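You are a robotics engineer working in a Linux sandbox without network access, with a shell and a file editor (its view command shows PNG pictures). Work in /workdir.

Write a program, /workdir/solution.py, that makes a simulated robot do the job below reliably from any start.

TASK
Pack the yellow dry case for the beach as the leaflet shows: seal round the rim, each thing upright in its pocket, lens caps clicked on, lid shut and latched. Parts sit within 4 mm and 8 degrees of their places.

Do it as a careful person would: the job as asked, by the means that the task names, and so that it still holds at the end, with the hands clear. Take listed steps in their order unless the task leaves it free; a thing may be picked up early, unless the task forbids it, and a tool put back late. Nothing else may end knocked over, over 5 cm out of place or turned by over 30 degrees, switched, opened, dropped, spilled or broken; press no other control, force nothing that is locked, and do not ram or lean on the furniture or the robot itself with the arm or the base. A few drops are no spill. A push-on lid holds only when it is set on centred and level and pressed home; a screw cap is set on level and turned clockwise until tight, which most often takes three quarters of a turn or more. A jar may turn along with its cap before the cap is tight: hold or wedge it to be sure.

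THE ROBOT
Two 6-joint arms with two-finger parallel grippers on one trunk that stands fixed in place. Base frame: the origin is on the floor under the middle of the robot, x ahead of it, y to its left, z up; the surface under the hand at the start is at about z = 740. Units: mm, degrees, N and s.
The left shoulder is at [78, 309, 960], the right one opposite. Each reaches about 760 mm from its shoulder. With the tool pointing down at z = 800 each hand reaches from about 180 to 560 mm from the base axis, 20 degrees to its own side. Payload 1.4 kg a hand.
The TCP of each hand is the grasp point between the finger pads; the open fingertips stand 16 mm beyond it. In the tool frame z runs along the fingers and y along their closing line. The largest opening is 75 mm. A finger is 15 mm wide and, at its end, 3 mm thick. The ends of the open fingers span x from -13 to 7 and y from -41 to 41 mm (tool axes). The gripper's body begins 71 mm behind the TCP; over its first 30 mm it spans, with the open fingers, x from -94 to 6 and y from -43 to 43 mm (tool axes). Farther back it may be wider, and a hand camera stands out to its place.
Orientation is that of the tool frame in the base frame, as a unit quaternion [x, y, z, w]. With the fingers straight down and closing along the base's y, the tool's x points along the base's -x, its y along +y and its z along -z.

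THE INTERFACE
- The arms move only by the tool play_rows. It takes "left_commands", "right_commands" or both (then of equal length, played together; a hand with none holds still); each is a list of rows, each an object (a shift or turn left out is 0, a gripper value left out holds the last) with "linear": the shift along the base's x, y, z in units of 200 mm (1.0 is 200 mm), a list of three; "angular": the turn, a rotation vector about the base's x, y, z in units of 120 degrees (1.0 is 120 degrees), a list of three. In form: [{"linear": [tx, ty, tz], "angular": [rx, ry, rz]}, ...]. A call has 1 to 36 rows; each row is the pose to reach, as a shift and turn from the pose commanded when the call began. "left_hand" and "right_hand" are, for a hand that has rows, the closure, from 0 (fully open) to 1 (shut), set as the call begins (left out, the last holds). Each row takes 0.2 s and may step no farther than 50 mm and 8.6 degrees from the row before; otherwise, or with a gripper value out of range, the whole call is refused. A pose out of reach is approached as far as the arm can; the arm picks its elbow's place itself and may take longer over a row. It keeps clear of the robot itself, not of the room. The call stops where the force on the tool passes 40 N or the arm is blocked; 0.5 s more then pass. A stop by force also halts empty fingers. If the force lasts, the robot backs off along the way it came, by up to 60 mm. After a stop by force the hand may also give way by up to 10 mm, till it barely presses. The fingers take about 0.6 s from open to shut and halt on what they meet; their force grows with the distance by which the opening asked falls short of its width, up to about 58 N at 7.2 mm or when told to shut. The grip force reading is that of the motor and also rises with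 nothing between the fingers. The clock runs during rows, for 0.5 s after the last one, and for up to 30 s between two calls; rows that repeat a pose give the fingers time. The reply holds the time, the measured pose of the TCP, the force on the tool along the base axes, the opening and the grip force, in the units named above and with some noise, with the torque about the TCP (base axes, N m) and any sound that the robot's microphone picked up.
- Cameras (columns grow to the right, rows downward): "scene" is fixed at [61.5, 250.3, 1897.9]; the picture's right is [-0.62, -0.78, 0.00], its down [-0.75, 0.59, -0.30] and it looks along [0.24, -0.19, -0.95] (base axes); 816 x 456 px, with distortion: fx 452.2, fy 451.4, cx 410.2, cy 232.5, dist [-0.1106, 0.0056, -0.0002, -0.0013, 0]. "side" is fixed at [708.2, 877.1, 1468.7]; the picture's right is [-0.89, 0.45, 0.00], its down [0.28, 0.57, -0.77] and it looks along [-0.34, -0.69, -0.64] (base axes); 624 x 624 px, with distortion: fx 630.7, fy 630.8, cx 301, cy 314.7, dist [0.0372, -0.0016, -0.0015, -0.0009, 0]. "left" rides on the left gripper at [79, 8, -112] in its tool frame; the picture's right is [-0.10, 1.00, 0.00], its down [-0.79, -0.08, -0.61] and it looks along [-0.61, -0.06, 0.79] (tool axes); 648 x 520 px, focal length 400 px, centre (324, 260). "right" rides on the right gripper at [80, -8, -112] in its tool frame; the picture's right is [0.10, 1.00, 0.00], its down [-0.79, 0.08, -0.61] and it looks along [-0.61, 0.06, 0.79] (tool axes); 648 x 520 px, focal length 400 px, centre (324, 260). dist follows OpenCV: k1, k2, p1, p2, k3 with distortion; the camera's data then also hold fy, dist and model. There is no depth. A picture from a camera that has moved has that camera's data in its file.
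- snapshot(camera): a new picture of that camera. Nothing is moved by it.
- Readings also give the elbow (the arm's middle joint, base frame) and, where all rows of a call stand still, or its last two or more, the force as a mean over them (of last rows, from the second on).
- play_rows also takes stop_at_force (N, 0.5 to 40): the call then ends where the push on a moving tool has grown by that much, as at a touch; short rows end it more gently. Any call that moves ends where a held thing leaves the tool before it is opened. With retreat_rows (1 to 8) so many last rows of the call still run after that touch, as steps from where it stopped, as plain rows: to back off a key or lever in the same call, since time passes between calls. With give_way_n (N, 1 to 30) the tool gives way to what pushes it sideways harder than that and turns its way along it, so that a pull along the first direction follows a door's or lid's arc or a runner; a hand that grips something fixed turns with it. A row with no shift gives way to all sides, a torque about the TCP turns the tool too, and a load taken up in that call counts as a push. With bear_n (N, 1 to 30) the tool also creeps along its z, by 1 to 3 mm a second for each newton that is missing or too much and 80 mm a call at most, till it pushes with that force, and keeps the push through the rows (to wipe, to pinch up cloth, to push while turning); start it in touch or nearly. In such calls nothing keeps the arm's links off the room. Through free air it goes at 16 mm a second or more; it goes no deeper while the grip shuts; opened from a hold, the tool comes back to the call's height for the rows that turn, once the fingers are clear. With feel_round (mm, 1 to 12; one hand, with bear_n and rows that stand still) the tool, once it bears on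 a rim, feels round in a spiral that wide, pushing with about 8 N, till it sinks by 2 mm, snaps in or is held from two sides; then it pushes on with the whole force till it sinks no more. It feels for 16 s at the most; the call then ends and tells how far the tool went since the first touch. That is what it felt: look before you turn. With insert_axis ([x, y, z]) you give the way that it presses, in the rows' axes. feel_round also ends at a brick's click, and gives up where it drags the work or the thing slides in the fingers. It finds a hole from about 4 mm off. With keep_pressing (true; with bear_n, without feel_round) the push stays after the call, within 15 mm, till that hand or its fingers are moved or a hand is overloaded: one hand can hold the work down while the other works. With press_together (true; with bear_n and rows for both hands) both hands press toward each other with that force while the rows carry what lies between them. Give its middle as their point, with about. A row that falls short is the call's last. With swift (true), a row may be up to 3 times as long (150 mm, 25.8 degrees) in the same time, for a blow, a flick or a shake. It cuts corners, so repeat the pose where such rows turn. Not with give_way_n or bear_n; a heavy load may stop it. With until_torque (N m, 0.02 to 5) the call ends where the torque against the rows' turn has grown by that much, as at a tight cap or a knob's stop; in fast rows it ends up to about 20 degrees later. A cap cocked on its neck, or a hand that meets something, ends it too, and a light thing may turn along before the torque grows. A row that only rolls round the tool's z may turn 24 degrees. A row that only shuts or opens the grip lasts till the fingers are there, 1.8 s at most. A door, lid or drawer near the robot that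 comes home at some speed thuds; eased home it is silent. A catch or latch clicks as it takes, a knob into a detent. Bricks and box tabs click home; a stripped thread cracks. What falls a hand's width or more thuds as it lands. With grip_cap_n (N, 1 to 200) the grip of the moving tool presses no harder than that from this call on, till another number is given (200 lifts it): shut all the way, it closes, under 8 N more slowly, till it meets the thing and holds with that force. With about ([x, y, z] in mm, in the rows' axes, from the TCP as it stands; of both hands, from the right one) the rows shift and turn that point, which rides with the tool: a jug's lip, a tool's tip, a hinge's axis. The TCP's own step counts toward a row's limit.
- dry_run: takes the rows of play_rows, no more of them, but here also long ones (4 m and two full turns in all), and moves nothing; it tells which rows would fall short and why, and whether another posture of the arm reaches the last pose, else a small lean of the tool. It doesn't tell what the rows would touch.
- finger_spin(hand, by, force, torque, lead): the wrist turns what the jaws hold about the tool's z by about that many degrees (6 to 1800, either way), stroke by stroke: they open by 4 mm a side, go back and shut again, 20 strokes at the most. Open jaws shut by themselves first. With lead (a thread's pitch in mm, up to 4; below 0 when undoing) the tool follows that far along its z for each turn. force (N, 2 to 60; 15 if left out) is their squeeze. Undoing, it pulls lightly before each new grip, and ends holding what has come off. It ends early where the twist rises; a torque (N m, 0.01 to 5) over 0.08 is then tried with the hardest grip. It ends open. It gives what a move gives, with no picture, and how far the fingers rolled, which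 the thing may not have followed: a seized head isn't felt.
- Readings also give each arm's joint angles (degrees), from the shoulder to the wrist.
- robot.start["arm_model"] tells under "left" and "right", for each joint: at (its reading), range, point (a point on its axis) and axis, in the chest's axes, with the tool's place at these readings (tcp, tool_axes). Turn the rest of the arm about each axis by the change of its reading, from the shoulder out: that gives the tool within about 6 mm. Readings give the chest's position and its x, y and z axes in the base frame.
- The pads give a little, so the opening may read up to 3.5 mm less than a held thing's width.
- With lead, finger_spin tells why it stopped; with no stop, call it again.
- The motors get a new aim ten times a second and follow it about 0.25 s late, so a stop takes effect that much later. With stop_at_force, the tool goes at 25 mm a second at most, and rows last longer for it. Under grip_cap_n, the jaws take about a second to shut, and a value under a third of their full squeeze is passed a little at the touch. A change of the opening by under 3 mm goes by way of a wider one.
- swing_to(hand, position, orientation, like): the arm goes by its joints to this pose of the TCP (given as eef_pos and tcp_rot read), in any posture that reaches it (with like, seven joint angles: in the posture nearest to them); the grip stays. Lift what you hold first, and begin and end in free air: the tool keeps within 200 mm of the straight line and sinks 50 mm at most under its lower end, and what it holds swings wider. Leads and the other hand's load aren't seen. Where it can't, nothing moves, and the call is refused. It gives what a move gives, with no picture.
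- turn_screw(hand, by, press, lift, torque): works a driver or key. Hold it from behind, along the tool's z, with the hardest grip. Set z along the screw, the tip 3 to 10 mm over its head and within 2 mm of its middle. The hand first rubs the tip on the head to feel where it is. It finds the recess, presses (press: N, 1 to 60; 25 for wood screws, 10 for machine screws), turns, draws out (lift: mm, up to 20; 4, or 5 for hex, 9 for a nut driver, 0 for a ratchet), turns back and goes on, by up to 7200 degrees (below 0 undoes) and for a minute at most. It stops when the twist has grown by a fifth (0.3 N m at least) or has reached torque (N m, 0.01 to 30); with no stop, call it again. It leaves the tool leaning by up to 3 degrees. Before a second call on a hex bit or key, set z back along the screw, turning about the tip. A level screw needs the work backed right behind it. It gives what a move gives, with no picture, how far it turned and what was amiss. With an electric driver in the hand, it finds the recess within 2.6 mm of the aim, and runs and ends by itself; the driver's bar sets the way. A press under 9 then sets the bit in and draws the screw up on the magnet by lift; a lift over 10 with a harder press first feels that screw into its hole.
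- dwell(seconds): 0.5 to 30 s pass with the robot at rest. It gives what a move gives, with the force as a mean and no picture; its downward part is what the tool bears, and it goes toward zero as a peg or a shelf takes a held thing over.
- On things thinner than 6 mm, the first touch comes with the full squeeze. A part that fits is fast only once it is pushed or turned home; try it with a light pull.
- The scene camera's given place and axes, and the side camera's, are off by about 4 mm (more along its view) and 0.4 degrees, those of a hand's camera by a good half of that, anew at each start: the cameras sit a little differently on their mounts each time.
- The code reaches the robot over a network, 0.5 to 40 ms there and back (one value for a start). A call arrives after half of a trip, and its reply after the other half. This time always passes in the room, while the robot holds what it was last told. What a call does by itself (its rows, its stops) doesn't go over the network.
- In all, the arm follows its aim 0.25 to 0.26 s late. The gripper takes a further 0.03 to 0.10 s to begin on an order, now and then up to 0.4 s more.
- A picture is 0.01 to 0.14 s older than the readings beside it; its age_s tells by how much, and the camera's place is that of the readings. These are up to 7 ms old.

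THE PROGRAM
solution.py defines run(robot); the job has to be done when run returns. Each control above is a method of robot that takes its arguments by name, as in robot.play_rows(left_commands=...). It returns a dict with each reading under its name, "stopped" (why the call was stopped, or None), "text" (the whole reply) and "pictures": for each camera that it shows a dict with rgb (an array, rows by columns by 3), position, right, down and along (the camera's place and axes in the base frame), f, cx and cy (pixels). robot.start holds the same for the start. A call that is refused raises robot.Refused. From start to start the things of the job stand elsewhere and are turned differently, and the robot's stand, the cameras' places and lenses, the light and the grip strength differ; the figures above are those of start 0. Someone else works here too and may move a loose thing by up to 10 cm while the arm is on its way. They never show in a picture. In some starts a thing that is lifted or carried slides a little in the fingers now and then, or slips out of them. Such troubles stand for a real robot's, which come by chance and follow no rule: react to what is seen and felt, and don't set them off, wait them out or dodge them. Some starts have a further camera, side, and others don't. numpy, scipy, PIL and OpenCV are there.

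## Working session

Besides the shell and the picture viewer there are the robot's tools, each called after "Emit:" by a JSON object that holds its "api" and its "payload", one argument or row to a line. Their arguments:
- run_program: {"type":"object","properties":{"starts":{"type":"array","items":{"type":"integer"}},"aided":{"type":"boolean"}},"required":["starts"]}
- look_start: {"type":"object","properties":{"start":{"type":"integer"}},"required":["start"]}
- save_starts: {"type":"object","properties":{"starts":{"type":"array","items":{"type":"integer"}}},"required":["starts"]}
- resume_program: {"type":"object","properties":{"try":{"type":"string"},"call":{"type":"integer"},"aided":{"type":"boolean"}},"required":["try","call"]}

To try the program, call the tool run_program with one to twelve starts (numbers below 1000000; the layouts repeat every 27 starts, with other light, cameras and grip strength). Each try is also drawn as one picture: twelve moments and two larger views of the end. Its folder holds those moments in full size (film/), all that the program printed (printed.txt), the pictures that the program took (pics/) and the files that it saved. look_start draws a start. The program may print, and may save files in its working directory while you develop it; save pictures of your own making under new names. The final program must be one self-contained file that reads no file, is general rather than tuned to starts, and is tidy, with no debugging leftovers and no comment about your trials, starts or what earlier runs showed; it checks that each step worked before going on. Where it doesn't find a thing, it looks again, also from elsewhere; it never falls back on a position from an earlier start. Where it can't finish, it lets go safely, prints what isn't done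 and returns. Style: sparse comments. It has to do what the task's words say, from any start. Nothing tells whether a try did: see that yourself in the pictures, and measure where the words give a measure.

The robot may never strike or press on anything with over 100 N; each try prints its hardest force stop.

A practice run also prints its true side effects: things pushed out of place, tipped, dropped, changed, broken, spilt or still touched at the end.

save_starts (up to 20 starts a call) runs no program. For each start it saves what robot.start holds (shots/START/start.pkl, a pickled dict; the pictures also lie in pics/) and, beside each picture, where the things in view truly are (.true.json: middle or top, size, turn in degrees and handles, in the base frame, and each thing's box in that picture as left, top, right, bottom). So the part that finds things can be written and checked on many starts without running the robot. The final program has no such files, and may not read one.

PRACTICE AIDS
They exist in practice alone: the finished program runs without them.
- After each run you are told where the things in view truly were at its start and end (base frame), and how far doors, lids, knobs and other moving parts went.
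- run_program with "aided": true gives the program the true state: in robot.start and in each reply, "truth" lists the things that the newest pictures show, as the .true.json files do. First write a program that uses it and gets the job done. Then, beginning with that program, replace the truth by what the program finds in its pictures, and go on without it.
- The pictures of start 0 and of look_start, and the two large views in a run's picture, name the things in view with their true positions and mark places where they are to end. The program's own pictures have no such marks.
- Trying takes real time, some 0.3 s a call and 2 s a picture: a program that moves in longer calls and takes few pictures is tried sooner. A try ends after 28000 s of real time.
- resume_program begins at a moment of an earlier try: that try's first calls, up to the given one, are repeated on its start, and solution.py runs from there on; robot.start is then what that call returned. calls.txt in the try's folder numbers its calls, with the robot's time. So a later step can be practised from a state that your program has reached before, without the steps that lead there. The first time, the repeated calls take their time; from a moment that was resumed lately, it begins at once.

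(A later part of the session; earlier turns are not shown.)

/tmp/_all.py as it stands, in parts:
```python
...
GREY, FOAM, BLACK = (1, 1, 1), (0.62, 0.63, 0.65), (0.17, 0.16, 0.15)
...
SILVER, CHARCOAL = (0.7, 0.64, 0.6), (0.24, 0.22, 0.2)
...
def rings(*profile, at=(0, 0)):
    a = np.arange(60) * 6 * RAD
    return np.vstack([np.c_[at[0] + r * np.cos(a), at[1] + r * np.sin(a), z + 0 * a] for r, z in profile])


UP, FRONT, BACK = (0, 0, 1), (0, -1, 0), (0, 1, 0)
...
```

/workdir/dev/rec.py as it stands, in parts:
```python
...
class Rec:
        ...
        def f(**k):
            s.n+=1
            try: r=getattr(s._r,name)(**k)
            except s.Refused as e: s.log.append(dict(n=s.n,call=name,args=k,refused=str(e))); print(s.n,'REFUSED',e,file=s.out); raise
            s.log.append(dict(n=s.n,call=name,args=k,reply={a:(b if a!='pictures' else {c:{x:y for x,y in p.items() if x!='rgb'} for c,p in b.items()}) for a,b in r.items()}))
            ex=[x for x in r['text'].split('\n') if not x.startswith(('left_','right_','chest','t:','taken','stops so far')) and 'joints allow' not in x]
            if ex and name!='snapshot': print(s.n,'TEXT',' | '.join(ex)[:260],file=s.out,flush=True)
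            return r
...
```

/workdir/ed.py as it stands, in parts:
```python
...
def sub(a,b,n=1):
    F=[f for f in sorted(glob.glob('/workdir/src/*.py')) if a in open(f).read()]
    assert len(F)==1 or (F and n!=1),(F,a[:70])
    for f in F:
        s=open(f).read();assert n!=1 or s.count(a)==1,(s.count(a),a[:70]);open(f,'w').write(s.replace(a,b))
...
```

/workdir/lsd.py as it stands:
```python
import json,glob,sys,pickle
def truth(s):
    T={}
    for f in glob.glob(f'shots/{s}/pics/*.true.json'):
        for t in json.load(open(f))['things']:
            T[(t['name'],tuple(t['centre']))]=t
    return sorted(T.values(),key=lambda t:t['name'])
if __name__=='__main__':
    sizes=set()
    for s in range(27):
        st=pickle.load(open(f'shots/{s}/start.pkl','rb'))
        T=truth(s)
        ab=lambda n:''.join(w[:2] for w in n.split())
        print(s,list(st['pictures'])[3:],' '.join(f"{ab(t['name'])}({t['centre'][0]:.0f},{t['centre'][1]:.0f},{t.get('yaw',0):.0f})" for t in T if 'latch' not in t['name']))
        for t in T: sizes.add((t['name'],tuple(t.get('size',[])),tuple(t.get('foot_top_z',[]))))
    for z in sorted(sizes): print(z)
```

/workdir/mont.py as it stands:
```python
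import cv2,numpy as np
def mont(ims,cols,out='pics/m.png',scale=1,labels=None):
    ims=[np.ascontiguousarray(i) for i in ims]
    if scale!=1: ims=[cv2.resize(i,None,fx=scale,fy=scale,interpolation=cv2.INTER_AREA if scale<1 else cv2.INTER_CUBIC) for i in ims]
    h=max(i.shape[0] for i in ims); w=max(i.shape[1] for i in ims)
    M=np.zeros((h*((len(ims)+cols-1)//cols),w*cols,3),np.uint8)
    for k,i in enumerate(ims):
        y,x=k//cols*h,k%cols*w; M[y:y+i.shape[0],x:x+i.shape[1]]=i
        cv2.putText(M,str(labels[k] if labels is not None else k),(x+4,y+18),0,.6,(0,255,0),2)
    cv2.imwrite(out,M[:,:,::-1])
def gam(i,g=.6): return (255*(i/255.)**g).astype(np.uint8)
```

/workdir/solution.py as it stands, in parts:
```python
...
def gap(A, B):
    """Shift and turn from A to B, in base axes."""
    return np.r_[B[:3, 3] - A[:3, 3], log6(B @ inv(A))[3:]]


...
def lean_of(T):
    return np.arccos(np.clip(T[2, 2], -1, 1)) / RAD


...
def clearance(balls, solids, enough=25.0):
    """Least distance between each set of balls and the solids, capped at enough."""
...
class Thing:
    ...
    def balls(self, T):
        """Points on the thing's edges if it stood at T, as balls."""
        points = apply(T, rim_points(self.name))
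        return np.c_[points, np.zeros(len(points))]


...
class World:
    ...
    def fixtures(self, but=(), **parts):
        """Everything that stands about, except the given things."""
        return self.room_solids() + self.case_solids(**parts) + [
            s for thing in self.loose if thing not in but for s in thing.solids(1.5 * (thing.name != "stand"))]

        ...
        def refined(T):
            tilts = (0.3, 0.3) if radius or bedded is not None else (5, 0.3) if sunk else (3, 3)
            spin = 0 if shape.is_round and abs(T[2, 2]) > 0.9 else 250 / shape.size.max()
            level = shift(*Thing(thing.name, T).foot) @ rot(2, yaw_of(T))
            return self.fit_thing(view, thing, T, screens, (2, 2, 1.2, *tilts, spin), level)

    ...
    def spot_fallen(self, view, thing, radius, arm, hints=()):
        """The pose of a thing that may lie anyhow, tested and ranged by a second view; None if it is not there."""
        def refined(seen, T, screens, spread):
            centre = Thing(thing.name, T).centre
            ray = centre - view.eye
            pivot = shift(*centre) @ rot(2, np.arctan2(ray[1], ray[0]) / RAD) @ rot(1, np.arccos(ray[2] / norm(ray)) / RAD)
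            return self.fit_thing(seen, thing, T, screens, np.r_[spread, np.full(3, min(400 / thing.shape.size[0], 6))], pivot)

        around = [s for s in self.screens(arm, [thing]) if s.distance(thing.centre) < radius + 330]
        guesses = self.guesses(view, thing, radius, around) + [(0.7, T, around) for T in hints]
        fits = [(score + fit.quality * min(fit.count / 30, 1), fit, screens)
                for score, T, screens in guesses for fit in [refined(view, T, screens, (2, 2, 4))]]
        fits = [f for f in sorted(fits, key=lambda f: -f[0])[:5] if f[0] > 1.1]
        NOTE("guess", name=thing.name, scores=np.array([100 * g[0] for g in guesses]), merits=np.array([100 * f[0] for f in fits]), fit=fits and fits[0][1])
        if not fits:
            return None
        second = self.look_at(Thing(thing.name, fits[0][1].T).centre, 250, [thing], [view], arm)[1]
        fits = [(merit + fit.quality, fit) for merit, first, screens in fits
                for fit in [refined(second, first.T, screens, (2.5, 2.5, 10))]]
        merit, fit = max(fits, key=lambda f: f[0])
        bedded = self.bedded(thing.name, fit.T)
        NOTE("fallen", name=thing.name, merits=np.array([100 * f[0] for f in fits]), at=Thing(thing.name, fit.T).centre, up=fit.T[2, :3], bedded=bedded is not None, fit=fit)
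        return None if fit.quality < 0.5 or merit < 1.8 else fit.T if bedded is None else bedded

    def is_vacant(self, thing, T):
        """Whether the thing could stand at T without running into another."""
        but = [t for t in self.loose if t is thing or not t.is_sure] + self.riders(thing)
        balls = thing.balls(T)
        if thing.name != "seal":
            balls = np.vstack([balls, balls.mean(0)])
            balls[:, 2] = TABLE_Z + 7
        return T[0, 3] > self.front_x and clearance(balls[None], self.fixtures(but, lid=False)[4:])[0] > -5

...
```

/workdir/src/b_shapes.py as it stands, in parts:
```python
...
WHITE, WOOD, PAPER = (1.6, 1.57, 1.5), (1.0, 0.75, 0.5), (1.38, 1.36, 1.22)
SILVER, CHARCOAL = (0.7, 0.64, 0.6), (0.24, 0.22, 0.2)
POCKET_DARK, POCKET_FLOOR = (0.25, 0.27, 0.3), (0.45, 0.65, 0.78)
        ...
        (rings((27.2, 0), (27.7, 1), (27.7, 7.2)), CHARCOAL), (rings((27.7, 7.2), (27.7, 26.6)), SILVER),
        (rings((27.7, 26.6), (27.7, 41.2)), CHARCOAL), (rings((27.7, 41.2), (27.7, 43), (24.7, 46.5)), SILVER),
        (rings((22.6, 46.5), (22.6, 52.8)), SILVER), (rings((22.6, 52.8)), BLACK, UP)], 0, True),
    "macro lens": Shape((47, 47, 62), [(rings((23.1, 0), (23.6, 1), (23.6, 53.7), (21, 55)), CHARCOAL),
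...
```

```bash
cd /workdir && cat src/h_pack.py
```

```text
# ---------------------------------------------------------------- taking and setting down

# Offsets, along and across the pads, at which a thing is tried on its pocket.
PROBES = [(0, 0), (-2.2, 0), (2.2, 0), (-1, 1.6), (-1, -1.6), (-5, 0), (5, 0)]


def view_tool(view):
    return view.T @ inv(view.mount)


def close_on(hold, T, dip=0):
    """Brings the open fingers round the thing, which is at T, and grips it."""
    arm, grip = hold.arm, T @ hold.reach
    if not arm.move(grip, 7):
        arm.settle(grip, 0.8, 2)
    NOTE("at grip", miss=gap(arm.pose, grip))
    if norm(gap(arm.pose, grip)[:3]) > 5:
        raise Setback("the fingers met something at the %s" % hold.thing.name)
    if dip:
        arm.creep((0, 0, -dip), 1.5)
    slid = gap(inv(hold.reach), inv(arm.pose) @ T) * (1, 0, 1, 0, 1, 0)
    arm.grip(0, 5)
    hold.grasp = hold.first_grasp = inv(nudged(inv(hold.grasp), slid))
    NOTE("gripped", width=arm.opening, slid=slid, force=arm.state[arm.hand + "_grip_force"])
    check_grip(hold)


def find_again(world, thing):
    """Looks for the stand if the thing was in it, and for the thing itself unless the stand has been moved."""
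    was, stand = thing.T, world.find("stand")
    if thing in world.riders(stand):
        world.seek(stand)
    if norm(gap(was, thing.T)) < 8:
        world.seek(thing, [was])


def take(world, hold):
    """Looks at the thing from above its grasp, grips it and lifts it clear. False if it stands elsewhere now."""
    arm, thing = hold.arm, hold.thing
    world.park(world.other(arm))
    planned = thing.T
    thing.failed_grips.append(planned @ hold.reach)
    wide = min(hold.opening + 25, 75)
    hover = arm.retreat(planned @ hold.reach, world.solids(arm), hold.opening)
    if arm_clearance(arm.hand, ik(arm.hand, hover), wide, world.solids(arm))[0] < 8:
        wide = hold.opening
    arm.travel(hover, world.solids(arm), wide)
    view = arm.look()
    T = world.spot(view, thing, 0, arm)
    if T is None:
        find_again(world, thing)
        return False
    world.check_others(view, arm, thing)
    world.put(thing, T @ rot(2, yaw_of(inv(T) @ planned) * thing.shape.is_round))
    grip, others = thing.T @ hold.reach, world.solids(arm, [thing])
    room = arm_clearance(arm.hand, ik(arm.hand, grip), hold.opening, others)[0]
    if norm(gap(planned, thing.T)) > 12 or room < -2.5 or arm.slack(grip) < 1.2:
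        NOTE("elsewhere", d=gap(planned, thing.T), room=round(room, 1), slack=round(float(arm.slack(grip)), 1))
        return False
    arm.move(nudged(grip, gap(planned @ hold.reach, hover) * 0.75), 8, hold.opening)
    close_on(hold, thing.T, 4 * (thing.centre[2] - thing.foot[2] < 3))
    thing.failed_grips.pop()
    if thing.name == "phone":
        world.find("stand").shape = EMPTY_STAND
    lifted = shift(z=world.sunk(thing) + 6) @ grip
    arm.move(lifted, 4, hold=0)
    check_grip(hold)
    arm.move(arm.retreat(lifted, others, hold.width, hold.load, 35), 10)
    check_grip(hold)
    fit_held(world, hold, arm.look())
    return True


def check_grip(hold):
    if not hold.is_held:
        raise Setback("the %s is not in the fingers" % hold.thing.name)


def fit_held(world, hold, view):
    """Finds how the thing sits between the pads, from all pictures since it last slid there."""
    thing, pads = hold.thing, shift(z=10)
    is_seal = thing.name == "seal"
    near, far = (1.5, 0.35, 1.2, 0.5, 1, 0.3), (4, 0.2, 4, 0.3, 9, 0.2)
    if is_seal:
        near, far = (1.5, 0.2, 1, 1, 1, 0.5), (4, 0.3, 3, 6, 6, 1)
    source = shape_source(view, thing.shape, world.screens(hold.arm, [thing]), view_tool(view), GREY if is_seal else None)
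    hold.views = hold.views[-2:] * (not is_seal) + [source]
    fit = Fit(hold.views, inv(hold.first_grasp), near, pads)
    kept, slid = (Fit([source], fit.T, spread, pads) for spread in (np.multiply(near, 0.1), far))
    NOTE("held", name=thing.name, kept=round(kept.quality, 2), slid=round(slid.quality, 2), d=fit.step @ fit.basis, wide=(slid.step @ slid.basis)[::2], fit=fit)
    if slid.quality > max(kept.quality + 0.18, 0.6):
        NOTE("SLID", name=thing.name, fit=slid)
        fit, hold.first_grasp, hold.views = slid, inv(slid.T), [source]
    hold.grasp = inv(fit.T)


def look_in_case(world, hold):
    """One picture that shows both the held thing and the case; gives the case's pose."""
    arm, thing = hold.arm, hold.thing
    view = arm.look()
    fit_held(world, hold, view)
    fit = world.fit_case(view, Thing(thing.name, hold.pose).solids(), [thing])
    return world.correct(arm, copy(view), fit) if fit else world.case


def aligned(hold, goal):
    """The tool pose that puts the thing at the goal; a round one keeps the turn it has."""
    if hold.thing.shape.is_round:
        goal = goal @ rot(2, yaw_of(inv(goal) @ hold.pose))
    return goal @ hold.grasp


def back_off(world, arm, opening):
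    arm.relax()
    arm.grip(opening, 4)
    arm.move(arm.retreat(arm.pose, world.solids(arm), arm.asked + 3), 7)


def let_go(world, hold, spare=4.0):
    hold.thing.T, hold.first_grasp = hold.pose, None
    back_off(world, hold.arm, max(hold.width, hold.arm.opening) + spare)


def is_upended(view, name, T, screens):
    """Whether the marks show that the thing is the other way up than T has it; None if neither end is in view."""
    a, b = TOP_MARKS[name]
    x, y = np.mgrid[-a:a:0.4, -b:b:0.4]
    for side, z in ((1, SHAPES[name].height), (-1, 0)):
        patch = apply(T, np.dstack([x, y, z + 0 * x]))
        ray = apply(inv(T), view.eye) - (0, 0, z)
        if side * ray[2] > 0.35 * norm(ray) and view.sees(patch.reshape(-1, 3), screens).all():
            image = cv2.GaussianBlur(View.sample(view.image, view.project(patch)).sum(2), (0, 0), 1)
            marks = [cv2.morphologyEx(image, kind, np.ones((11, 11))) for kind in (cv2.MORPH_TOPHAT, cv2.MORPH_BLACKHAT)]
            NOTE("ends", name=name, side=side, marks=round(float(np.max(marks) / np.median(image)), 2))
            return (np.max(marks) > 0.22 * np.median(image)) == (side < 0)
    return None


def pass_on(world, hold, onward):
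    """Holds the thing out; the other hand looks at it and takes it over, unless it proves to be upside down."""
    giver, taker, thing = hold.arm, onward.arm, hold.thing
    world.park(taker)
    giver.travel(onward.meeting @ hold.grasp, world.solids(giver, [thing]), load=hold.load, pace=30)
    check_grip(hold)
    fit_held(world, hold, giver.look())
    held = Thing(thing.name, hold.pose)
    solids = world.fixtures([thing]) + arm_solids(giver.hand, ik(giver.hand, giver.pose), hold.width)
    taker.travel(held.T @ onward.grasp @ shift(z=-HOVER), solids + held.solids(), onward.opening, pace=30)
    check_grip(hold)
    view = taker.look()
    fit = Fit([shape_source(view, thing.shape, solids[1:], ground=None)], held.T, (3.5, 3.5, 5, 0.7, 0.7, 0.7), shift(*held.centre))
    NOTE("meet", name=thing.name, d=fit.step @ fit.basis, fit=fit)
    seen = fit.T if fit.quality > 0.5 else held.T
    if thing.may_be_upended and thing.name in TOP_MARKS:
        upended = is_upended(view, thing.name, seen, solids[1:])
        thing.may_be_upended = upended is None
        if upended:
            hold.grasp = hold.first_grasp = shift(z=thing.shape.height) @ rot(0, 180) @ hold.grasp
            hold.views = []
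            taker.travel(park_pose(taker.hand), solids + held.solids())
            return False
    taker.move(seen @ onward.grasp @ shift(z=-0.75 * HOVER), 8)
    close_on(onward, seen)
    hold.first_grasp = None
    giver.grip(hold.width + 8, 5)
    giver.move(giver.pose @ shift(z=-HOVER), 7)
    check_grip(onward)
    solids = world.fixtures([thing]) + arm_solids(taker.hand, ik(taker.hand, taker.pose), onward.width)
    giver.travel(park_pose(giver.hand), solids + held.solids())
    check_grip(onward)
    fit_held(world, onward, taker.look())
    return True


def set_down(world, hold):
    """Leaves the thing in a safe place or, with no way there, as low as it can be brought."""
    arm, thing = hold.arm, hold.thing
    solids = world.solids(arm, [thing])
    for rest in plan_rests(world, hold):
        rise = world.sunk(Thing(thing.name, rest)) + 5
        above = shift(z=rise) @ rest @ hold.grasp
        with suppress(Setback):
            arm.travel(arm.retreat(above, solids, hold.width, hold.load, 25), solids, load=hold.load, pace=30)
            arm.move(above, 8)
            arm.settle(above, 0.5, 2)
            arm.sway((0, 0, -rise - 4), 0.6, 14)
            break
    else:
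        poses = np.array([shift(z=-d) @ arm.pose for d in range(0, 500, 3)])
        room = arm_clearance(arm.hand, ik(arm.hand, poses), hold.width, solids, hold.load)
        arm.move(poses[np.argmax((room < 2) | (arm.slack(poses) < 2))], 6)
    if hold.is_held:
        let_go(world, hold, 10)


def bring_over(world, hold, mouth):
    """Carries the thing to a little above the mouth, a pose in the case's frame."""
    arm = hold.arm
    solids = world.solids(arm, [hold.thing])

    def merit(rise):
        T = shift(z=rise) @ world.case @ mouth @ hold.grasp
        room = arm_clearance(arm.hand, ik(arm.hand, T), hold.width, solids, hold.load)[0]
        return min(room, 16) + 10 * min(arm.slack(T), 3)

    rise = max(range(8, 50, 4), key=merit)
    arm.travel(shift(z=rise) @ world.case @ mouth @ hold.grasp, solids, load=hold.load, pace=30)
    check_grip(hold)
    seen = look_in_case(world, hold) @ mouth
    arm.settle(aligned(hold, shift(z=rise) @ seen), 2, 1)
    arm.settle(aligned(hold, shift(z=6) @ seen), 1, 1)


def press_home(arm, step, clicks, most):
    """Presses step by step until a click is heard or the command leads the arm by that much."""
    for _ in range(9):
        if arm.clicks > clicks or norm(gap(arm.read, arm.command)[:3]) > most or arm.creep(step, 2):
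            break
        NOTE("press", lead=gap(arm.read, arm.command), f=arm.force)
    return arm.clicks > clicks


def try_mouth(hold, mouth, offset, feels):
    """Lowers the thing into the mouth, or feels round for it, and on home; lifts it again and gives False if it sticks."""
    arm, depth = hold.arm, DEPTHS[hold.thing.name]

    def sunk():
        check_grip(hold)
        return -(inv(mouth) @ hold.pose)[2, 3]

    aside = shift(*apply(rot(2, yaw_of(arm.pose @ rot(2, -90))), (*offset[::-1], 0)))
    arm.settle(aside @ aligned(hold, shift(z=3) @ mouth), 0.4, 3)
    NOTE("over", off=log6(inv(mouth) @ hold.pose), lead=gap(arm.read, arm.command))
    above, clicks = arm.command, arm.clicks
    check_grip(hold)
    if feels:
        arm.play([arm.command] * 3, bear_n=3, feel_round=4, insert_axis=[0, 0, -1])
        arm.command = arm.read
    else:
        arm.sway((0, 0, -9.5), 1.2, 24)
    NOTE("down", feels=feels, off=log6(inv(mouth) @ hold.pose), lead=gap(arm.read, arm.command))
    if "cap" in hold.thing.name:
        if sunk() > 1.5 and press_home(arm, (0, 0, -4), clicks, 14):
            return True
    elif sunk() > 3:
        if sunk() < depth - 4:
            arm.sway((0, 0, -6), 0.8, 10)
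        if sunk() > 7:
            arm.sway((0, 0, sunk() - depth - 3), 0.6, 12)
            NOTE("home", off=log6(inv(mouth) @ hold.pose), lead=gap(arm.read, arm.command))
            if sunk() > depth - 4:
                return True
    arm.play(arm.line(shift(z=3) @ above, 3))
    arm.command = arm.read if feels else arm.command
    arm.sync()
    return False


def insert(world, hold):
    """Lines the thing up over its pocket, or a cap over its lens, and puts it home."""
    arm = hold.arm
    place = inv(world.case) @ hold.goal @ shift(z=DEPTHS[hold.thing.name])
    for k, offset in enumerate(PROBES):
        if k:
            arm.creep((0, 0, 6), 4, hold=0)
            hold.views = []
        bring_over(world, hold, place)
        mouth = look_in_case(world, hold) @ place
        if any(try_mouth(hold, mouth, offset, feels) for feels in (False, True)):
            let_go(world, hold)
            return
    raise Setback("the %s does not go in" % hold.thing.name)


def lay_seal(world, hold):
    """Starts the seal over the rim, its far side first, as deep as the inner finger allows, and lets it slide down."""
    arm = hold.arm
    place = inv(world.case) @ hold.goal @ shift(z=DEPTHS["seal"])
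    bring_over(world, hold, place)
    for height in (4, 2.5):
        mouth = look_in_case(world, hold) @ place
        arm.settle(aligned(hold, shift(z=height) @ mouth), 0.25)
        NOTE("over", off=log6(inv(mouth) @ hold.pose), lead=gap(arm.read, arm.command))
    arm.sway((0, 0, -8), 0.8, 30, 0.3)
    for _ in range(3):
        NOTE("down", off=log6(inv(mouth) @ hold.pose), lead=gap(arm.read, arm.command))
        miss = gap(arm.pose, aligned(hold, mouth))
        if miss[2] < 3 and hold.is_held:
            arm.sway(miss * (1, 1, 0, 0, 0, 1), 2, 24, 0.6)
    let_go(world, hold, 10)


def seat_seal(world, seal):
    """Takes the seal by the tab at its higher end and works that end down."""
    lies = inv(world.case) @ seal.T
    place = flat(0, 0, yaw_of(lies) - wrap(yaw_of(lies), 180), LEDGE_Z)
    solids = world.fixtures([seal]) + Thing("seal", world.case @ place).solids()[:4]
    end, yaw, tilt = np.mgrid[-150:151:300, 0:181:180, -30:46:5].reshape(3, -1)
    grasps = np.array([dipped(x, 0, 4, *turn) for x, *turn in zip(end - 11 * np.sin(tilt * RAD) * np.cos(yaw * RAD), yaw, tilt)])
    costs = np.array([pose_costs(arm, world.case @ place @ grasps, np.full(len(grasps), 29), solids, 20)
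                      for arm in world.arms]) + (tilt / 32) ** 2 - end * lies[2, 0]
    which, k = np.unravel_index(costs.argmin(), costs.shape)
    if not np.isfinite(costs.min()):
        raise Setback("no hand gets at the seal's tabs")
    arm, grasp = world.arms[which], grasps[k]
    NOTE("plan", name="tab", hand=arm.hand, end=end[k], tilt=tilt[k], lies=log6(inv(place) @ lies))
    world.park(world.other(arm))
    arm.travel(arm.retreat(seal.T @ grasp, world.solids(arm), 29), world.solids(arm), 29)
    view = arm.look()
    fit = world.fit_case(view)
    case = world.correct(arm, view, fit) if fit else world.case
    arm.move(case @ lies @ grasp, 7)
    arm.settle(case @ lies @ grasp, 0.8, 2)
    arm.grip(13, 5)
    home = case @ place @ grasp
    high = gap(home, arm.pose)[2]
    arm.settle(shift(z=high) @ home, 0.4, 2)
    arm.sway((0, 0, -high - 4), 2, 35, 0.5)
    NOTE("down", off=gap(home, arm.pose), lead=gap(arm.read, arm.command))
    back_off(world, arm, 29)


def is_seated(world, arm, thing, place):
    """Looks whether the thing sits right down in its place, a pose in the case's frame, and notes where it is."""
    is_seal = thing.name == "seal"
    play, allowed = ((0.5, 0.5, 0.1, 0.1, 0.1, 0.2), 3) if is_seal else ((0.7, 0.7, 0.5, 3, 2, 0.7), 10)
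    thing.T = world.case @ place
    for attempt in range(2):
        if attempt or is_seal:
            view, case = world.view_case(apply(place, (0, 0, 15)), arm)
        else:
            view = arm.look()
            fit = world.fit_case(view)
            case = fit.T if fit else world.case
        source = shape_source(view, thing.shape, world.screens(arm, [thing]), ground=FOAM if is_seal else None)
        fits = [Fit([source], case @ shift(z=rise) @ place, spread) for rise, spread in (
            (0, play), (6, (1, 1, 5, 2, 2, 0.7)), (16, (2, 2, 5, 2, 2, 1)))]
        best = max(fits, key=lambda f: f.quality + (0.12 if is_seal else 0.25) * (f is fits[0]))
        high = (thing.balls(inv(case) @ best.T) - thing.balls(place))[:, 2].max()
        NOTE("inspect", name=thing.name, qs=np.array([100 * f.quality for f in fits]), high=round(high, 1), fit=best)
        if best.quality > 0.45 and high < allowed:
            return True
    if best.quality > 0.45:
        thing.T = world.case @ inv(case) @ best.T
    return False


def choose_holds(world, place):
    for attempt in range(2):
        chains = [plan_holds(world, thing, place) for thing in world.loose if thing.name == place[0]]
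        if any(chains):
            return min(filter(None, chains), key=lambda chain: chain[-1].cost)
        if not attempt:
            # The open lid overhangs the table; upright, it narrows the room over the case.
            Flap(world).move_to([LID_UPRIGHT if world.lid > 110 else LID_OPEN - 2])
    raise Setback("no hand can bring the %s to its place" % place[0])


def recover(world, holds):
    """Frees the hands after a setback and finds the thing again."""
    thing = holds[0].thing
    hints = [thing.T] + [hold.goal for hold in holds if hold.goal is not None]
    for hold in sorted(holds[-2:], key=lambda h: h.is_held):
        if hold.is_held:
            with suppress(Setback):
                world.park(world.other(hold.arm))
            hold.arm.move(shift(z=30) @ hold.arm.pose, 5)
            set_down(world, hold)
        if hold.first_grasp is not None:
            thing.T = hold.pose
            thing.T = shift(z=min(world.surface(thing.centre)[0] - thing.foot[2], 0)) @ thing.T
        back_off(world, hold.arm, hold.opening)
    NOTE("ck", world=world)
    was = thing.T
    world.seek(thing, [T for T in hints + [was] if norm(gap(was, T)[:3]) < 80])
    if thing.name == "phone" and thing.T[:3, 0] @ was[:3, 0] < 0 and lean_of(thing.T) > 40:
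        # The phone's two long edges look alike, but in toppling it keeps its heading.
        thing.T = thing.T @ shift(z=thing.shape.height) @ rot(1, 180)


def carry(world, holds, place):
    """Passes the held thing from hand to hand until one can put it in; the holds are added to the list."""
    for _ in range(7):
        if holds[-1].goal is not None:
            return (lay_seal if place[0] == "seal" else insert)(world, holds[-1])
        chain = plan_passes(world, holds[-1:], plan_gives(world, holds[0].thing, place))
        if not chain:
            break
        holds.append(chain[1])
        if not pass_on(world, *chain[:2]):
            holds.pop()
    raise Setback("the %s cannot change hands" % place[0])


def pack(world, place):
    """Brings one thing to its place and sees that it sits there."""
    for _ in range(12):
        chain = choose_holds(world, place)
        thing, holds = chain[0].thing, chain[:1]
        NOTE("plan", name=thing.name, hand=chain[0].arm.hand, cost=round(chain[-1].cost, 1), passes=len(chain) - 1, tilt=round(180 - lean_of(chain[0].grasp)))
        try:
            if not take(world, holds[0]):
                continue
            carry(world, holds, place)
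        except Setback as trouble:
            NOTE("SETBACK", why=str(trouble))
            recover(world, holds)
            continue
        arm, seat = holds[-1].arm, flat(*place[1:3], yaw_of(inv(world.case) @ holds[-1].goal), place[3])
        is_home = is_seated(world, arm, thing, seat)
        for _ in range(3 * (thing.name == "seal")):
            if not is_home:
                seat_seal(world, thing)
                is_home = is_seated(world, arm, thing, seat)
        if is_home:
            world.loose.remove(thing)
            world.filled.append(place)
            NOTE("ck", world=world)
            return
    raise Setback("the %s does not stay in its place" % place[0])
```

```bash
cd /workdir && cat src/i_close.py dev/rec.py dev/skip.py g.sh sv.py mkw.py feas.py res.py ed.py mk.py
```

```text
# ---------------------------------------------------------------- lid and latches

class Flap:
    """The lid or a latch. It is held across its width, so that it can pivot between the pads."""

    def __init__(self, world, side=0):
        self.world, self.side, self.name = world, side, "latch" if side else "lid"
        self.point, self.width = ((0, -5, 49), 30) if side else ((0, -105, 52), 44)

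    @property
    def angle(self):
        return self.world.latches[self.side] if self.side else self.world.lid

    @angle.setter
    def angle(self, angle):
        if self.side:
            self.world.latches[self.side] = angle
        else:
            self.world.lid = angle

    def frame(self, angle):
        return latch_frame(self.side, angle) if self.side else lid_frame(angle)

    def tool(self, angle, yaw, tilt):
        return self.world.case @ tool(apply(self.frame(angle), self.point), yaw, tilt) @ shift(z=-10)

    def angle_at(self, T):
        """Its angle when the pads hold it with the tool at T."""
        angles = np.arange(-10, 130, 0.5)
        points = (self.world.case @ self.frame(angles) @ [*self.point, 1])[:, :3]
        return angles[norm(points - apply(T, (0, 0, 10)), axis=1).argmin()]

    def plan(self, arm, end):
        """The cheapest run of the tool's tilt along the arc: (cost, yaw, angles, tilts)."""
        start, tilts = self.angle, np.arange(-30, 111, 2.5)
        angles = np.linspace(start, end, int(abs(end - start) / 8) + 2)
        change = (tilts[:, None] - tilts) / 5
        plans = []
        for yaw in (90, -90):
            total, before = None, []
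            for k, self.angle in enumerate(angles):
                poses, around = self.tool(self.angle, yaw, tilts), self.world.fixtures()
                cost = pose_costs(arm, poses, np.full(len(tilts), self.width + 12), around, 0, 0, 5, k in (0, len(angles) - 1))
                cost += (tilts / 150) ** 2
                if k:
                    ways = total + np.where(abs(change) > 3, np.inf, 0.05 * change ** 2)
                    before.append(ways.argmin(1))
                    cost += ways.min(1)
                total = cost
            path = [total.argmin()]
            for back in before[::-1]:
                path.insert(0, back[path[0]])
            plans.append((total.min(), yaw, angles, tilts[path]))
        self.angle = start
        return min(plans, key=lambda p: p[0])

    def sighting(self, arm):
        """How far the lid's handle is seen off its reckoned place."""
        T = self.world.case @ self.frame(self.angle)
        fit = Fit([shape_source(arm.look(), LID)], T, (2.5, 2.5, 4, 0.3, 0.3, 0.3), T @ shift(*self.point))
        NOTE("handle", d=fit.step @ fit.basis, fit=fit)
        return apply(fit.T, self.point) - apply(T, self.point) if fit.quality > 0.45 else np.zeros(3)

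    def swing(self, arm, yaw, angles, tilts):
        """Follows a plan, and presses a latch on until it clicks; tells whether the flap got there."""
        world, clicks, opening = self.world, arm.clicks, self.width + 14
        world.park(world.other(arm))
        arm.travel(way_out(self.tool(angles[0], yaw, tilts[0]), 45, 0), world.solids(arm), opening)
        off = np.zeros(3) if self.side else self.sighting(arm)
        stations = np.arange(4 * len(angles) - 3) / 4
        fine = [np.interp(stations, range(len(angles)), values) for values in (angles, tilts)]
        poses = [shift(*off * angle / angles[0]) @ self.tool(angle, yaw, tilt) for angle, tilt in zip(*fine)]

        def follows():
            return abs(arm.opening - self.width) < 2 and norm(gap(arm.read, arm.command)[:3]) < 24

        is_fine = not arm.move(poses[0], 6) and norm(gap(arm.pose, poses[0])[:3]) < 7
        if is_fine:
            arm.settle(poses[0], 0.8, 2)
            arm.grip(self.width - 3.4, 5)
        for first in range(1, len(poses), 8):
            is_fine = is_fine and follows() and not arm.play([arm.aim(T) for T in poses[first:first + 8]]) and follows()
            if is_fine:
                self.angle = self.angle_at(arm.pose)
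            NOTE("swing", ok=is_fine, at=self.angle, lead=gap(arm.read, arm.command)[:3] @ world.case[:3, :3], width=arm.opening)
        if is_fine and self.side:
            press_home(arm, world.case[:3, 1] * 3, clicks, 28)
        arm.relax()
        arm.grip(opening, 4)
        arm.move(way_out(arm.pose, 45, 0), 8)
        return arm.clicks > clicks if self.side else is_fine

    def move_to(self, ends):
        """Takes the flap to the first of these angles that a hand can follow it to."""
        for end in ends:
            (cost, *plan), arm = min(((self.plan(arm, end), arm) for arm in self.world.arms), key=lambda p: p[0][0])
            if np.isfinite(cost):
                NOTE("plan", name=self.name, hand=arm.hand, end=end, yaw=plan[0], tilts=plan[2][[0, -1]])
                return self.swing(arm, *plan)
        raise Setback("no hand can follow the %s" % self.name)


def colours_at(view, points):
    """The colours at those of the points that the view shows."""
    seen = view.sees(points)
    return View.sample(view.image, view.project(points))[seen]


def shut_lid(world):
    handle = np.array(list(itertools.product(range(-16, 17, 4), (-106, -102, -98), [56])))
    for attempt in range(4):
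        try:
            world.view_case((0, 20, LIP_Z))
            Flap(world).move_to(range(0, 40, 3))
        except Setback as trouble:
            NOTE("SETBACK", why=str(trouble))
            pass
        left_at, world.lid = world.lid, 0
        try:
            view, case = world.view_case((0, -70, LIP_Z))
            colours = colours_at(view, apply(case, handle))
            if len(colours) and np.mean(colours[:, 0] > 1.8 * colours[:, 2]) > 0.7:
                return
        except Setback:
            pass
        world.lid = left_at if left_at > 70 and attempt % 2 == 0 else LID_OPEN
    raise Setback("the lid does not shut")


def latch_angle(world, side):
    """The widest angle at which a view from above shows the latch's black tip."""
    view, case = world.view_case((side * 55, -105, 45))
    tip = np.array(list(itertools.product(range(-10, 11, 4), [-5], (47, 50))))
    for angle in range(LATCH_OPEN, 0, -5):
        colours = colours_at(view, apply(case @ latch_frame(side, angle), tip))
        if len(colours) and np.mean(colours.max(1) < 0.48) > 0.6:
            return angle
    return 0


def shut_latch(world, side):
    latch = Flap(world, side)
    for _ in range(4):
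        if latch.move_to((0, 4, 8, 12)):
            latch.angle = 0
            return
        latch.angle = max(latch_angle(world, side), 5)
        NOTE("latch", angle=latch.angle)
    raise Setback("a latch does not catch")


# ---------------------------------------------------------------- the job

def run(robot):
    world = World(robot)
    try:
        world.survey()
        NOTE("ck", world=world)
        finish(world)
    except (Setback, robot.Refused) as trouble:
        missing = [place[0] for place in PLACES if place not in world.filled]
        missing += ["lid"] * bool(world.lid) + ["latch" for angle in world.latches.values() if angle]
        print("Stopped: %s. Not done: %s." % (trouble, ", ".join(missing)))
    for arm in world.arms:
        try:
            world.park(arm)
        except Setback as trouble:
            print("The %s arm stays where it is: %s." % (arm.hand, trouble))


def finish(world):
    for place in PLACES:
        if place not in world.filled:
            pack(world, place)
    shut_lid(world)
    for side in (-1, 1):
        shut_latch(world, side)
    print("The case is packed, shut and latched.")


import pickle as _pk, time as _tm, traceback as _tb, sys as _sys, copy as _cp
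np.set_printoptions(precision=1,suppress=True,linewidth=250)
_NM={'wide lens':'wide lens','macro lens':'macro lens','large lens cap':'large cap','small lens cap':'small cap','orange power bank':'power bank','spare phone':'phone','spare battery':'battery','silica gel canister':'canister','pocket card reader':'card reader','camera card':'card','case seal':'seal','dry case':'case','slotted block':'stand'}
def _tT(t): return flat(*t['centre'][:2],t['yaw'],t['foot_top_z'][0])
class Rec:
    """records calls"""
    def __init__(s,robot):
        s._r=robot; s.start=robot.start; s.Refused=robot.Refused; s.log=[]; s.n=0; s.out=open('o.txt','w')
    def __getattr__(s,name):
        def f(**k):
            s.n+=1
            try: r=getattr(s._r,name)(**k)
            except s.Refused as e: s.log.append(dict(n=s.n,call=name,args=k,refused=str(e))); print(s.n,'REFUSED',e,file=s.out); raise
            s.log.append(dict(n=s.n,call=name,args=k,reply={a:(b if a!='pictures' else {c:{x:y for x,y in p.items() if x!='rgb'} for c,p in b.items()}) for a,b in r.items()}))
            ex=[x for x in r['text'].split('\n') if not x.startswith(('left_','right_','chest','t:','taken','stops so far')) and 'joints allow' not in x]
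            if ex and name!='snapshot': print(s.n,'TEXT',' | '.join(ex)[:260],file=s.out,flush=True)
            return r
        return f
def NOTE(tag,fit=None,world=None,**k):
    e=dict(n=REC.n,tag=tag,**k);s=' '.join(f'{a}={str(b).replace("np.float64","")}' for a,b in k.items())
    if fit:
        s+=f' q={fit.quality:.2f}/{fit.count}';e['T']=fit.sources[0][1]@fit.T;e['eye']=fit.sources[0][0].T
        e['marks']=[(x.uv.astype(np.float32),*np.float32(x.measure(3))) for x in fit.sights(fit.step)]
    if world:
        w=_cp.copy(world);w.robot=w.scene=w.state=None
        e['world']=_cp.deepcopy(dict(vars(w),arms=[{a:b for a,b in vars(x).items() if a not in('robot','state')} for x in w.arms],loose=[(t.name,t.T) for t in w.loose]))
    REC.log.append(e);print(REC.n,tag,' '.join(s.split()).replace('[ ','['),file=REC.out,flush=True)
def restore(robot,d):
    w=World(robot)
    for k,v in d.items():
        if k not in('robot','scene','state','arms','loose'): setattr(w,k,v)
    for a,x in zip(w.arms,d['arms']): vars(a).update(x)
    w.loose=[Thing(*t) for t in d['loose']]
    return w
_run=globals().get('run')
def run(robot):
    global REC
    REC=Rec(robot); t=_tm.process_time()
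    try: globals().get('main',_run)(REC)
    except Exception: _tb.print_exc(limit=-4,file=_sys.stdout);_tb.print_exc(limit=-4,file=REC.out)
    finally: print(REC.n,'cpu',round(_tm.process_time()-t),file=REC.out,flush=True);_pk.dump(dict(start=robot.start,log=REC.log),open('log.pkl','wb'))

def finish(world):
    for place in PLACES:
        if place not in world.filled:
            try: pack(world, place)
            except Setback as t:
                NOTE("SKIP",why=str(t)); print("SKIP",t)
                if 'lens' in place[0]: return
    shut_lid(world)
    for side in (-1, 1):
        shut_latch(world, side)
    print("done")
#!/bin/bash
# g.sh RUN : the unusual lines of each start
for d in /workdir/runs/$1*; do echo "== $(basename $d)"; awk '
/ plan /{ if(p!="" && ($1-n>33 || odd)) print p" ["$1-n"]" buf; p=$0; n=$1; buf=""; odd=($0~/passes=[1-9]|name=tab/); next}
/SETBACK|SLID|SKIP|moved|elsewhere|REFUSED|Error|latch angle|found/ || (/TEXT/ && !/heard: (snap|click)$/){ if(p=="") print; else {buf=buf"\n    "substr($0,1,130); odd=1}}
/cpu/{print p buf; print}' $d/o.txt | cut -c1-150; done
from mkw import *
def case(s):
    class R: start=shot(s)
    w=World(R);p=R.start['pictures']['scene'];w.scene=View(p,camera_pose(p));w.view_scene=lambda *a:w.scene;w.find_furniture();return w
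if __name__=='__main__':
  for s in sorted(map(int,os.listdir('shots')))[int(sys.argv[1])::2]:
    w=case(s);w.place_roughly();out=[]
    for t in world(s%27).loose:
        if t.name in('phone','card'): continue
        if not any(u.name==t.name and norm(u.centre-t.centre)<22 for u in w.loose):
            vis=w.scene.sees(t.balls(t.T)[:,:3]+UP,w.screens(but=w.loose)).mean()
            sc=search(w.scene,t.shape,t.T[:2,3],12,turns_for(t.shape,3.2),3.2,w.screens(but=w.loose))
            if vis>.5: out.append(f"{t.name} vis{vis:.1f} sc{sc[0][0] if sc else 0:.2f} as {[u.name for u in w.loose if norm(u.centre-t.centre)<30]}")
    if out: print(s,out,flush=True)
from lib import *
import os
def world(s):
    class R: start=shot(s)
    w=World(R)
    for a in w.arms:
        P=park_pose(a.hand);w.state[a.hand+'_eef_pos']=P[:3,3];w.state[a.hand+'_tcp_rot']=Rotation.from_matrix(P[:3,:3]).as_quat()
    for t in truth(s):
        n=NM.get(t['name'])
        if n=='case': w.case=tT(t)
        elif n and n!='stand': w.loose.append(Thing(n,tT(t)))
        if n=='phone': w.loose.append(Thing('stand',tT(t)@shift(0,-25,-6)))
    LF=[(553,-248,-94),(744,-379,-93),(690,-308,-94),(680,-187,-99),(702,-153,-97),(741,-301,-93),(670,-210,-97),(693,-332,-91),(656,-192,-90),(749,-232,-96),(693,-425,-90),(629,-383,-87),(760,-204,-96),(658,-393,-83),(598,-305,-99),(630,-367,-87),(758,-228,-96),(633,-179,-92),(650,-283,-95),(584,-219,-86),(580,-320,-86),(682,-322,-93),(650,-205,-86),(718,-164,-97),(681,-236,-104),(693,-276,-80),(742,-364,-92)]
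    w.front_x=min(t.T[0,3] for t in w.loose);w.leaflet=flat(*LF[s]);w.wall_y=min(-520,min(t.T[1,3] for t in w.loose)-235)
    return w
from mkw import *
for s in map(int,sys.argv[1:]) if sys.argv[1:] else range(27):
    w=world(s);out=[]
    for place in PLACES:
        name,x,y,z=place;goal=w.case@shift(x,y,LIP_Z-2 if name=='seal' else z);th=w.find(name)
        if th is None: w.filled.append(place);continue
        t=time.time();ch=plan_holds(w,th,place);t=time.time()-t
        if not ch:
            w.lid=LID_UPRIGHT if w.lid>110 else LID_OPEN-2;out.append(f'LID{w.lid}');ch=plan_holds(w,th,place)
        if not ch: out.append(name+' NONE')
        elif len(ch)>1 or ch[-1].cost>6:
            out.append(f"{name[:6]} c={ch[-1].cost:.0f} t={t:.0f} skew={norm(gap(ch[0].reach,ch[0].grasp)[3:]):.0f} "+' '.join(f"{h.arm.hand[0]}{180-lean_of(h.grasp):.0f}/{h.width:.0f}"+('' if h.meeting is None else str(h.meeting[:3,3].round().astype(int))) for h in ch))
        w.loose.remove(th);w.filled.append(place)
    print(s,' | '.join(out),flush=True)
import sys,base64,glob,pickle
# res.py RUN CALL devfile : builds solution.py resuming with the checkpoint at that call
from lib import loadrun
D=loadrun(sys.argv[1]);e=[e for e in D['log'] if e.get('world') and e['n']<=int(sys.argv[2])][-1]
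s=''.join(open(f).read() for f in sorted(glob.glob('src/*.py'))+['dev/rec.py',sys.argv[3]])
open('solution.py','w').write(s+'\nimport base64\nCK=_pk.loads(base64.b64decode(%r))\n'%base64.b64encode(pickle.dumps(e['world'])))
print(D['dir'],'call',e['n'])
import glob
def sub(a,b,n=1):
    F=[f for f in sorted(glob.glob('/workdir/src/*.py')) if a in open(f).read()]
    assert len(F)==1 or (F and n!=1),(F,a[:70])
    for f in F:
        s=open(f).read();assert n!=1 or s.count(a)==1,(s.count(a),a[:70]);open(f,'w').write(s.replace(a,b))
def redef(name,new):
    """replaces a whole def/class, named by its first line's start"""
    F=[f for f in sorted(glob.glob('/workdir/src/*.py')) if '\n'+name in open(f).read()];assert len(F)==1,(F,name)
    L=open(F[0]).read().split('\n');I=[k for k,l in enumerate(L) if l.startswith(name)];assert len(I)==1,name
    i=I[0];ind=len(name)-len(name.lstrip());j=i+1
    while j<len(L) and (not L[j].strip() or len(L[j])-len(L[j].lstrip())>ind): j+=1
    while not L[j-1].strip(): j-=1
    if not new: i-=1 if ind else 2
    open(F[0],'w').write('\n'.join(L[:i]+(new.strip('\n').split('\n') if new else [])+L[j:]))
from lib import *
# usage: mk.py RUN tagprefix n1 n2 ... : draws the marks of fits
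def marks(D,e,size=440,pad=25,full=False):
    n=max(k for k,c in snaps(D) if k<=e['n']);im=gam(getpic(D,n)['rgb'],.65)
    if not e.get('marks'): return cv2.resize(im[::-1,::-1],(size,size*520//648))
    uv,o,w=e['marks'][0];lo,hi=(np.array([0,0]),np.array([648,520])) if full else (uv.min(0)-pad,uv.max(0)+pad);z=size/(hi-lo).max();c=(lo+hi)/2
    A=np.array([[-z,0,size/2+z*c[0]],[0,-z,size/2+z*c[1]]]);im=cv2.warpAffine(im,A,(size,size),flags=cv2.INTER_CUBIC)
    for u,x,ww in zip(uv@A[:,:2].T+A[:,2],o,w): cv2.circle(im,tuple((u*8).round().astype(int)),7,(0,255,0) if abs(x)<.8 and ww>.3 else (255,0,0),-1,cv2.LINE_AA,3)
    return im
if __name__=='__main__':
    D=loadrun(sys.argv[1]);N=[int(a) for a in sys.argv[3:] if a.isdigit()];full='full' in sys.argv
    E=[e for e in D['log'] if e.get('tag','').startswith(sys.argv[2]) and (not N or e['n'] in N)]
    nm=[a[5:] for a in sys.argv if a.startswith('name=')]
    if nm: E=[e for e in E if nm[0] in e.get('name','')]
    E=E[:12];size=600 if len(E)<3 else 440 if len(E)<7 else 340
    mont([marks(D,e,size,full=full) for e in E],min(len(E),3 if len(E)<7 else 4),labels=[f"{e['n']} {e.get('name','')}" for e in E])
```

```bash
cd /workdir && cat lib.py && python3 - <<'E'
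from ed import *
sub("""        (rings((27.7, 26.6), (27.7, 41.2)), CHARCOAL), (rings((27.7, 41.2), (27.7, 43), (24.7, 46.5)), SILVER),
        (rings((22.6, 46.5), (22.6, 52.8)), SILVER), (rings((22.6, 52.8)), BLACK, UP)], 0, True),""",
"""        (rings((27.7, 26.6), (27.7, 41.2)), CHARCOAL), (rings((27.7, 41.2), (27.7, 43)), SILVER),
        (rings((27.7, 43), (24.7, 46.5)), GLEAM), (rings((22.6, 46.5), (22.6, 52.8)), GLEAM),
        (rings((21, 52.8)), (0.3, 0.28, 0.26), UP)], 0, True),""")
sub("SILVER, CHARCOAL = (0.7, 0.64, 0.6), (0.24, 0.22, 0.2)","SILVER, GLEAM, CHARCOAL = (0.7, 0.64, 0.6), (1.3, 1.2, 1.1), (0.24, 0.22, 0.2)")
E
ls shots | wc -l; ls runs; (python3 - 0 < sv.py > sv0.txt 2>&1 & python3 - 1 < sv.py > sv1.txt 2>&1; wait); cat sv0.txt sv1.txt
```

```text
import glob,pickle,time,sys,json
_src=''.join(open(f).read() for f in sorted(glob.glob('/workdir/src/*.py')))
open('/tmp/_all.py','w').write(_src)
exec(compile(_src,'/tmp/_all.py','exec'))
from mont import *
from lsd import truth
np.set_printoptions(precision=2,suppress=True,linewidth=170)
NM={'wide lens':'wide lens','macro lens':'macro lens','large lens cap':'large cap','small lens cap':'small cap','orange power bank':'power bank','spare phone':'phone','spare battery':'battery','silica gel canister':'canister','pocket card reader':'card reader','camera card':'card','case seal':'seal','dry case':'case','slotted block':'stand'}
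def tT(t): return flat(*t['centre'][:2],t['yaw'],t['foot_top_z'][0])
def shot(s): return pickle.load(open(f'/workdir/shots/{s}/start.pkl','rb'))
def drawfit(f,k=0,size=330,pad=14):
    v=f.sources[k][0];ss=[s for s in f.sights(f.step) if s.view is v]
    if not ss: return cv2.resize(gam(v.picture['rgb']),(size,size))
    s=ss[0];o,w=s.measure(3);lo,hi=s.uv.min(0)-pad,s.uv.max(0)+pad;z=size/(hi-lo).max();c=(lo+hi)/2
    A=np.array([[-z,0,size/2+z*c[0]],[0,-z,size/2+z*c[1]]]);im=cv2.warpAffine(gam(v.picture['rgb'],.65),A,(size,size),flags=cv2.INTER_CUBIC)
    for u,e,ww in zip(s.uv@A[:,:2].T+A[:,2],o,w): cv2.circle(im,tuple((u*8).round().astype(int)),6,(0,255,0) if abs(e)<.8 and ww>.3 else (255,0,0),-1,cv2.LINE_AA,3)
    return im
def loadrun(name):
    d=sorted(glob.glob(f'/workdir/runs/{name}*'))[-1];D=pickle.load(open(d+'/log.pkl','rb'));D['dir']=d;D['calls']={e['n']:e for e in D['log'] if 'call' in e}
    return D
def getpic(D,n):
    if 'files' not in D:
        F=sorted((f for f in glob.glob(D['dir']+'/pics/*.png') if not f.split('/')[-1].startswith('000_')),key=lambda f:int(f.split('/')[-1].split('_')[0]))
        N=[k for k,e in D['calls'].items() if e.get('reply',{}).get('pictures')];D['files']=dict(zip(N[::-1],F[::-1]))
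    c,p=list(D['calls'][n]['reply']['pictures'].items())[0]
    return dict(p,rgb=cv2.imread(D['files'][n])[:,:,::-1].copy())
class Replay:
    """feeds recorded replies back in order"""
    class Refused(Exception): pass
    class End(BaseException): pass
    def __init__(s,D,upto=10**9): s.D=D;s.start=D['start'];s.n=0;s.upto=upto;s.log=[]
    def note(s,*a,**k): pass
    def __getattr__(s,name):
        def f(**k):
            s.n+=1;e=s.D['calls'].get(s.n)
            if e is None or s.n>s.upto or e['call']!=name: raise s.End(s.n,name)
            r=dict(e['reply'])
            if r.get('pictures'): r['pictures']={list(r['pictures'])[0]:getpic(s.D,s.n)}
            return r
        return f
def state_at(D,n):
    while n>0 and 'left_eef_pos' not in D['calls'][n].get('reply',{}): n-=1
    return D['calls'][n]['reply'] if n else D['start']
def snaps(D): return [(n,e['args']['camera']) for n,e in D['calls'].items() if e['call']=='snapshot']
def NOTE(*a,**k): pass
def restore(D,n=10**9):
    d=[e for e in D['log'] if e.get('world') and e['n']<=n][-1]['world'];w=World(Replay(D))
    for k,v in d.items():
        if k not in('robot','scene','state','arms','loose'): setattr(w,k,v)
    for a,x in zip(w.arms,d['arms']): vars(a).update(x)
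    w.loose=[Thing(*t) for t in d['loose']]
    return w
def viewat(D,w,n):
    w.state.update(state_at(D,n));a=w.arms[D['calls'][n]['args']['camera']=='right'];return a,a.view_of(getpic(D,n))
27
003_start0
004_start0
005_start0
006_start0
007_start0
008_start0
008_start3
009_start13
009_start14
010_start0
011_start0
011_start14
012_start14
013_start14
014_start14
015_start0
015_start1
015_start2
016_start1
016_start3
016_start4
016_start5
017_start1
018_start1
019_start21
019_start3
019_start9
020_start9
021_start9
022_start9
023_start19
023_start2
0 ['canister vis0.9 sc0.80 as []', "small cap vis1.0 sc0.76 as ['large cap']"]
4 ['small cap vis1.0 sc0.49 as []']
8 ["macro lens vis1.0 sc0.83 as ['large cap']", 'canister vis1.0 sc0.77 as []']
14 ['large cap vis1.0 sc0.63 as []', 'stand vis0.7 sc0.59 as []']
18 ["small cap vis0.7 sc0.73 as ['macro lens']"]
20 ['battery vis0.8 sc0.43 as []']
22 ["wide lens vis1.0 sc0.83 as ['macro lens']"]
26 ['macro lens vis1.0 sc0.73 as []']
11 ['seal vis0.8 sc0.48 as []']
19 ['canister vis1.0 sc0.60 as []', 'battery vis0.7 sc0.43 as []']
21 ['large cap vis1.0 sc0.87 as []', "macro lens vis0.6 sc0.65 as ['large cap']"]
23 ["macro lens vis0.6 sc0.63 as ['small cap']"]
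25 ['wide lens vis0.6 sc0.58 as []']
```

```bash
cd /workdir && python3 - <<'E'
from ed import *
sub("""        fits = [(merit + fit.quality, fit) for merit, first, screens in fits
                for fit in [refined(second, first.T, screens, (2.5, 2.5, 10))]]
        merit, fit = max(fits, key=lambda f: f[0])
""","""        fits = [(merit + fit.quality - (not self.is_at_rest(thing, fit.T, hints)), fit) for merit, first, screens in fits
                for fit in [refined(second, first.T, screens, (2.5, 2.5, 10))]]
        merit, fit = max(fits, key=lambda f: f[0])
""")
sub("return None if fit.quality < 0.5 or merit < 1.8 else","return None if fit.quality < 0.53 or merit < 2 else")
sub('''    def is_vacant(self, thing, T):''','''    def is_at_rest(self, thing, T, hints):
        """Whether the thing at T touches something, yet runs into nothing but the slot or pocket of a hint."""
        room = clearance(thing.balls(T)[None], self.fixtures([thing]))[0]
        return room < 8 and (room > -6 or any(norm(gap(T, hint)[:2]) < 12 and lean_of(T) < 30 for hint in hints))

    def is_vacant(self, thing, T):''')
E
cat src/*.py dev/rec.py dev/skip.py > solution.py
```

```text
(no output)
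```

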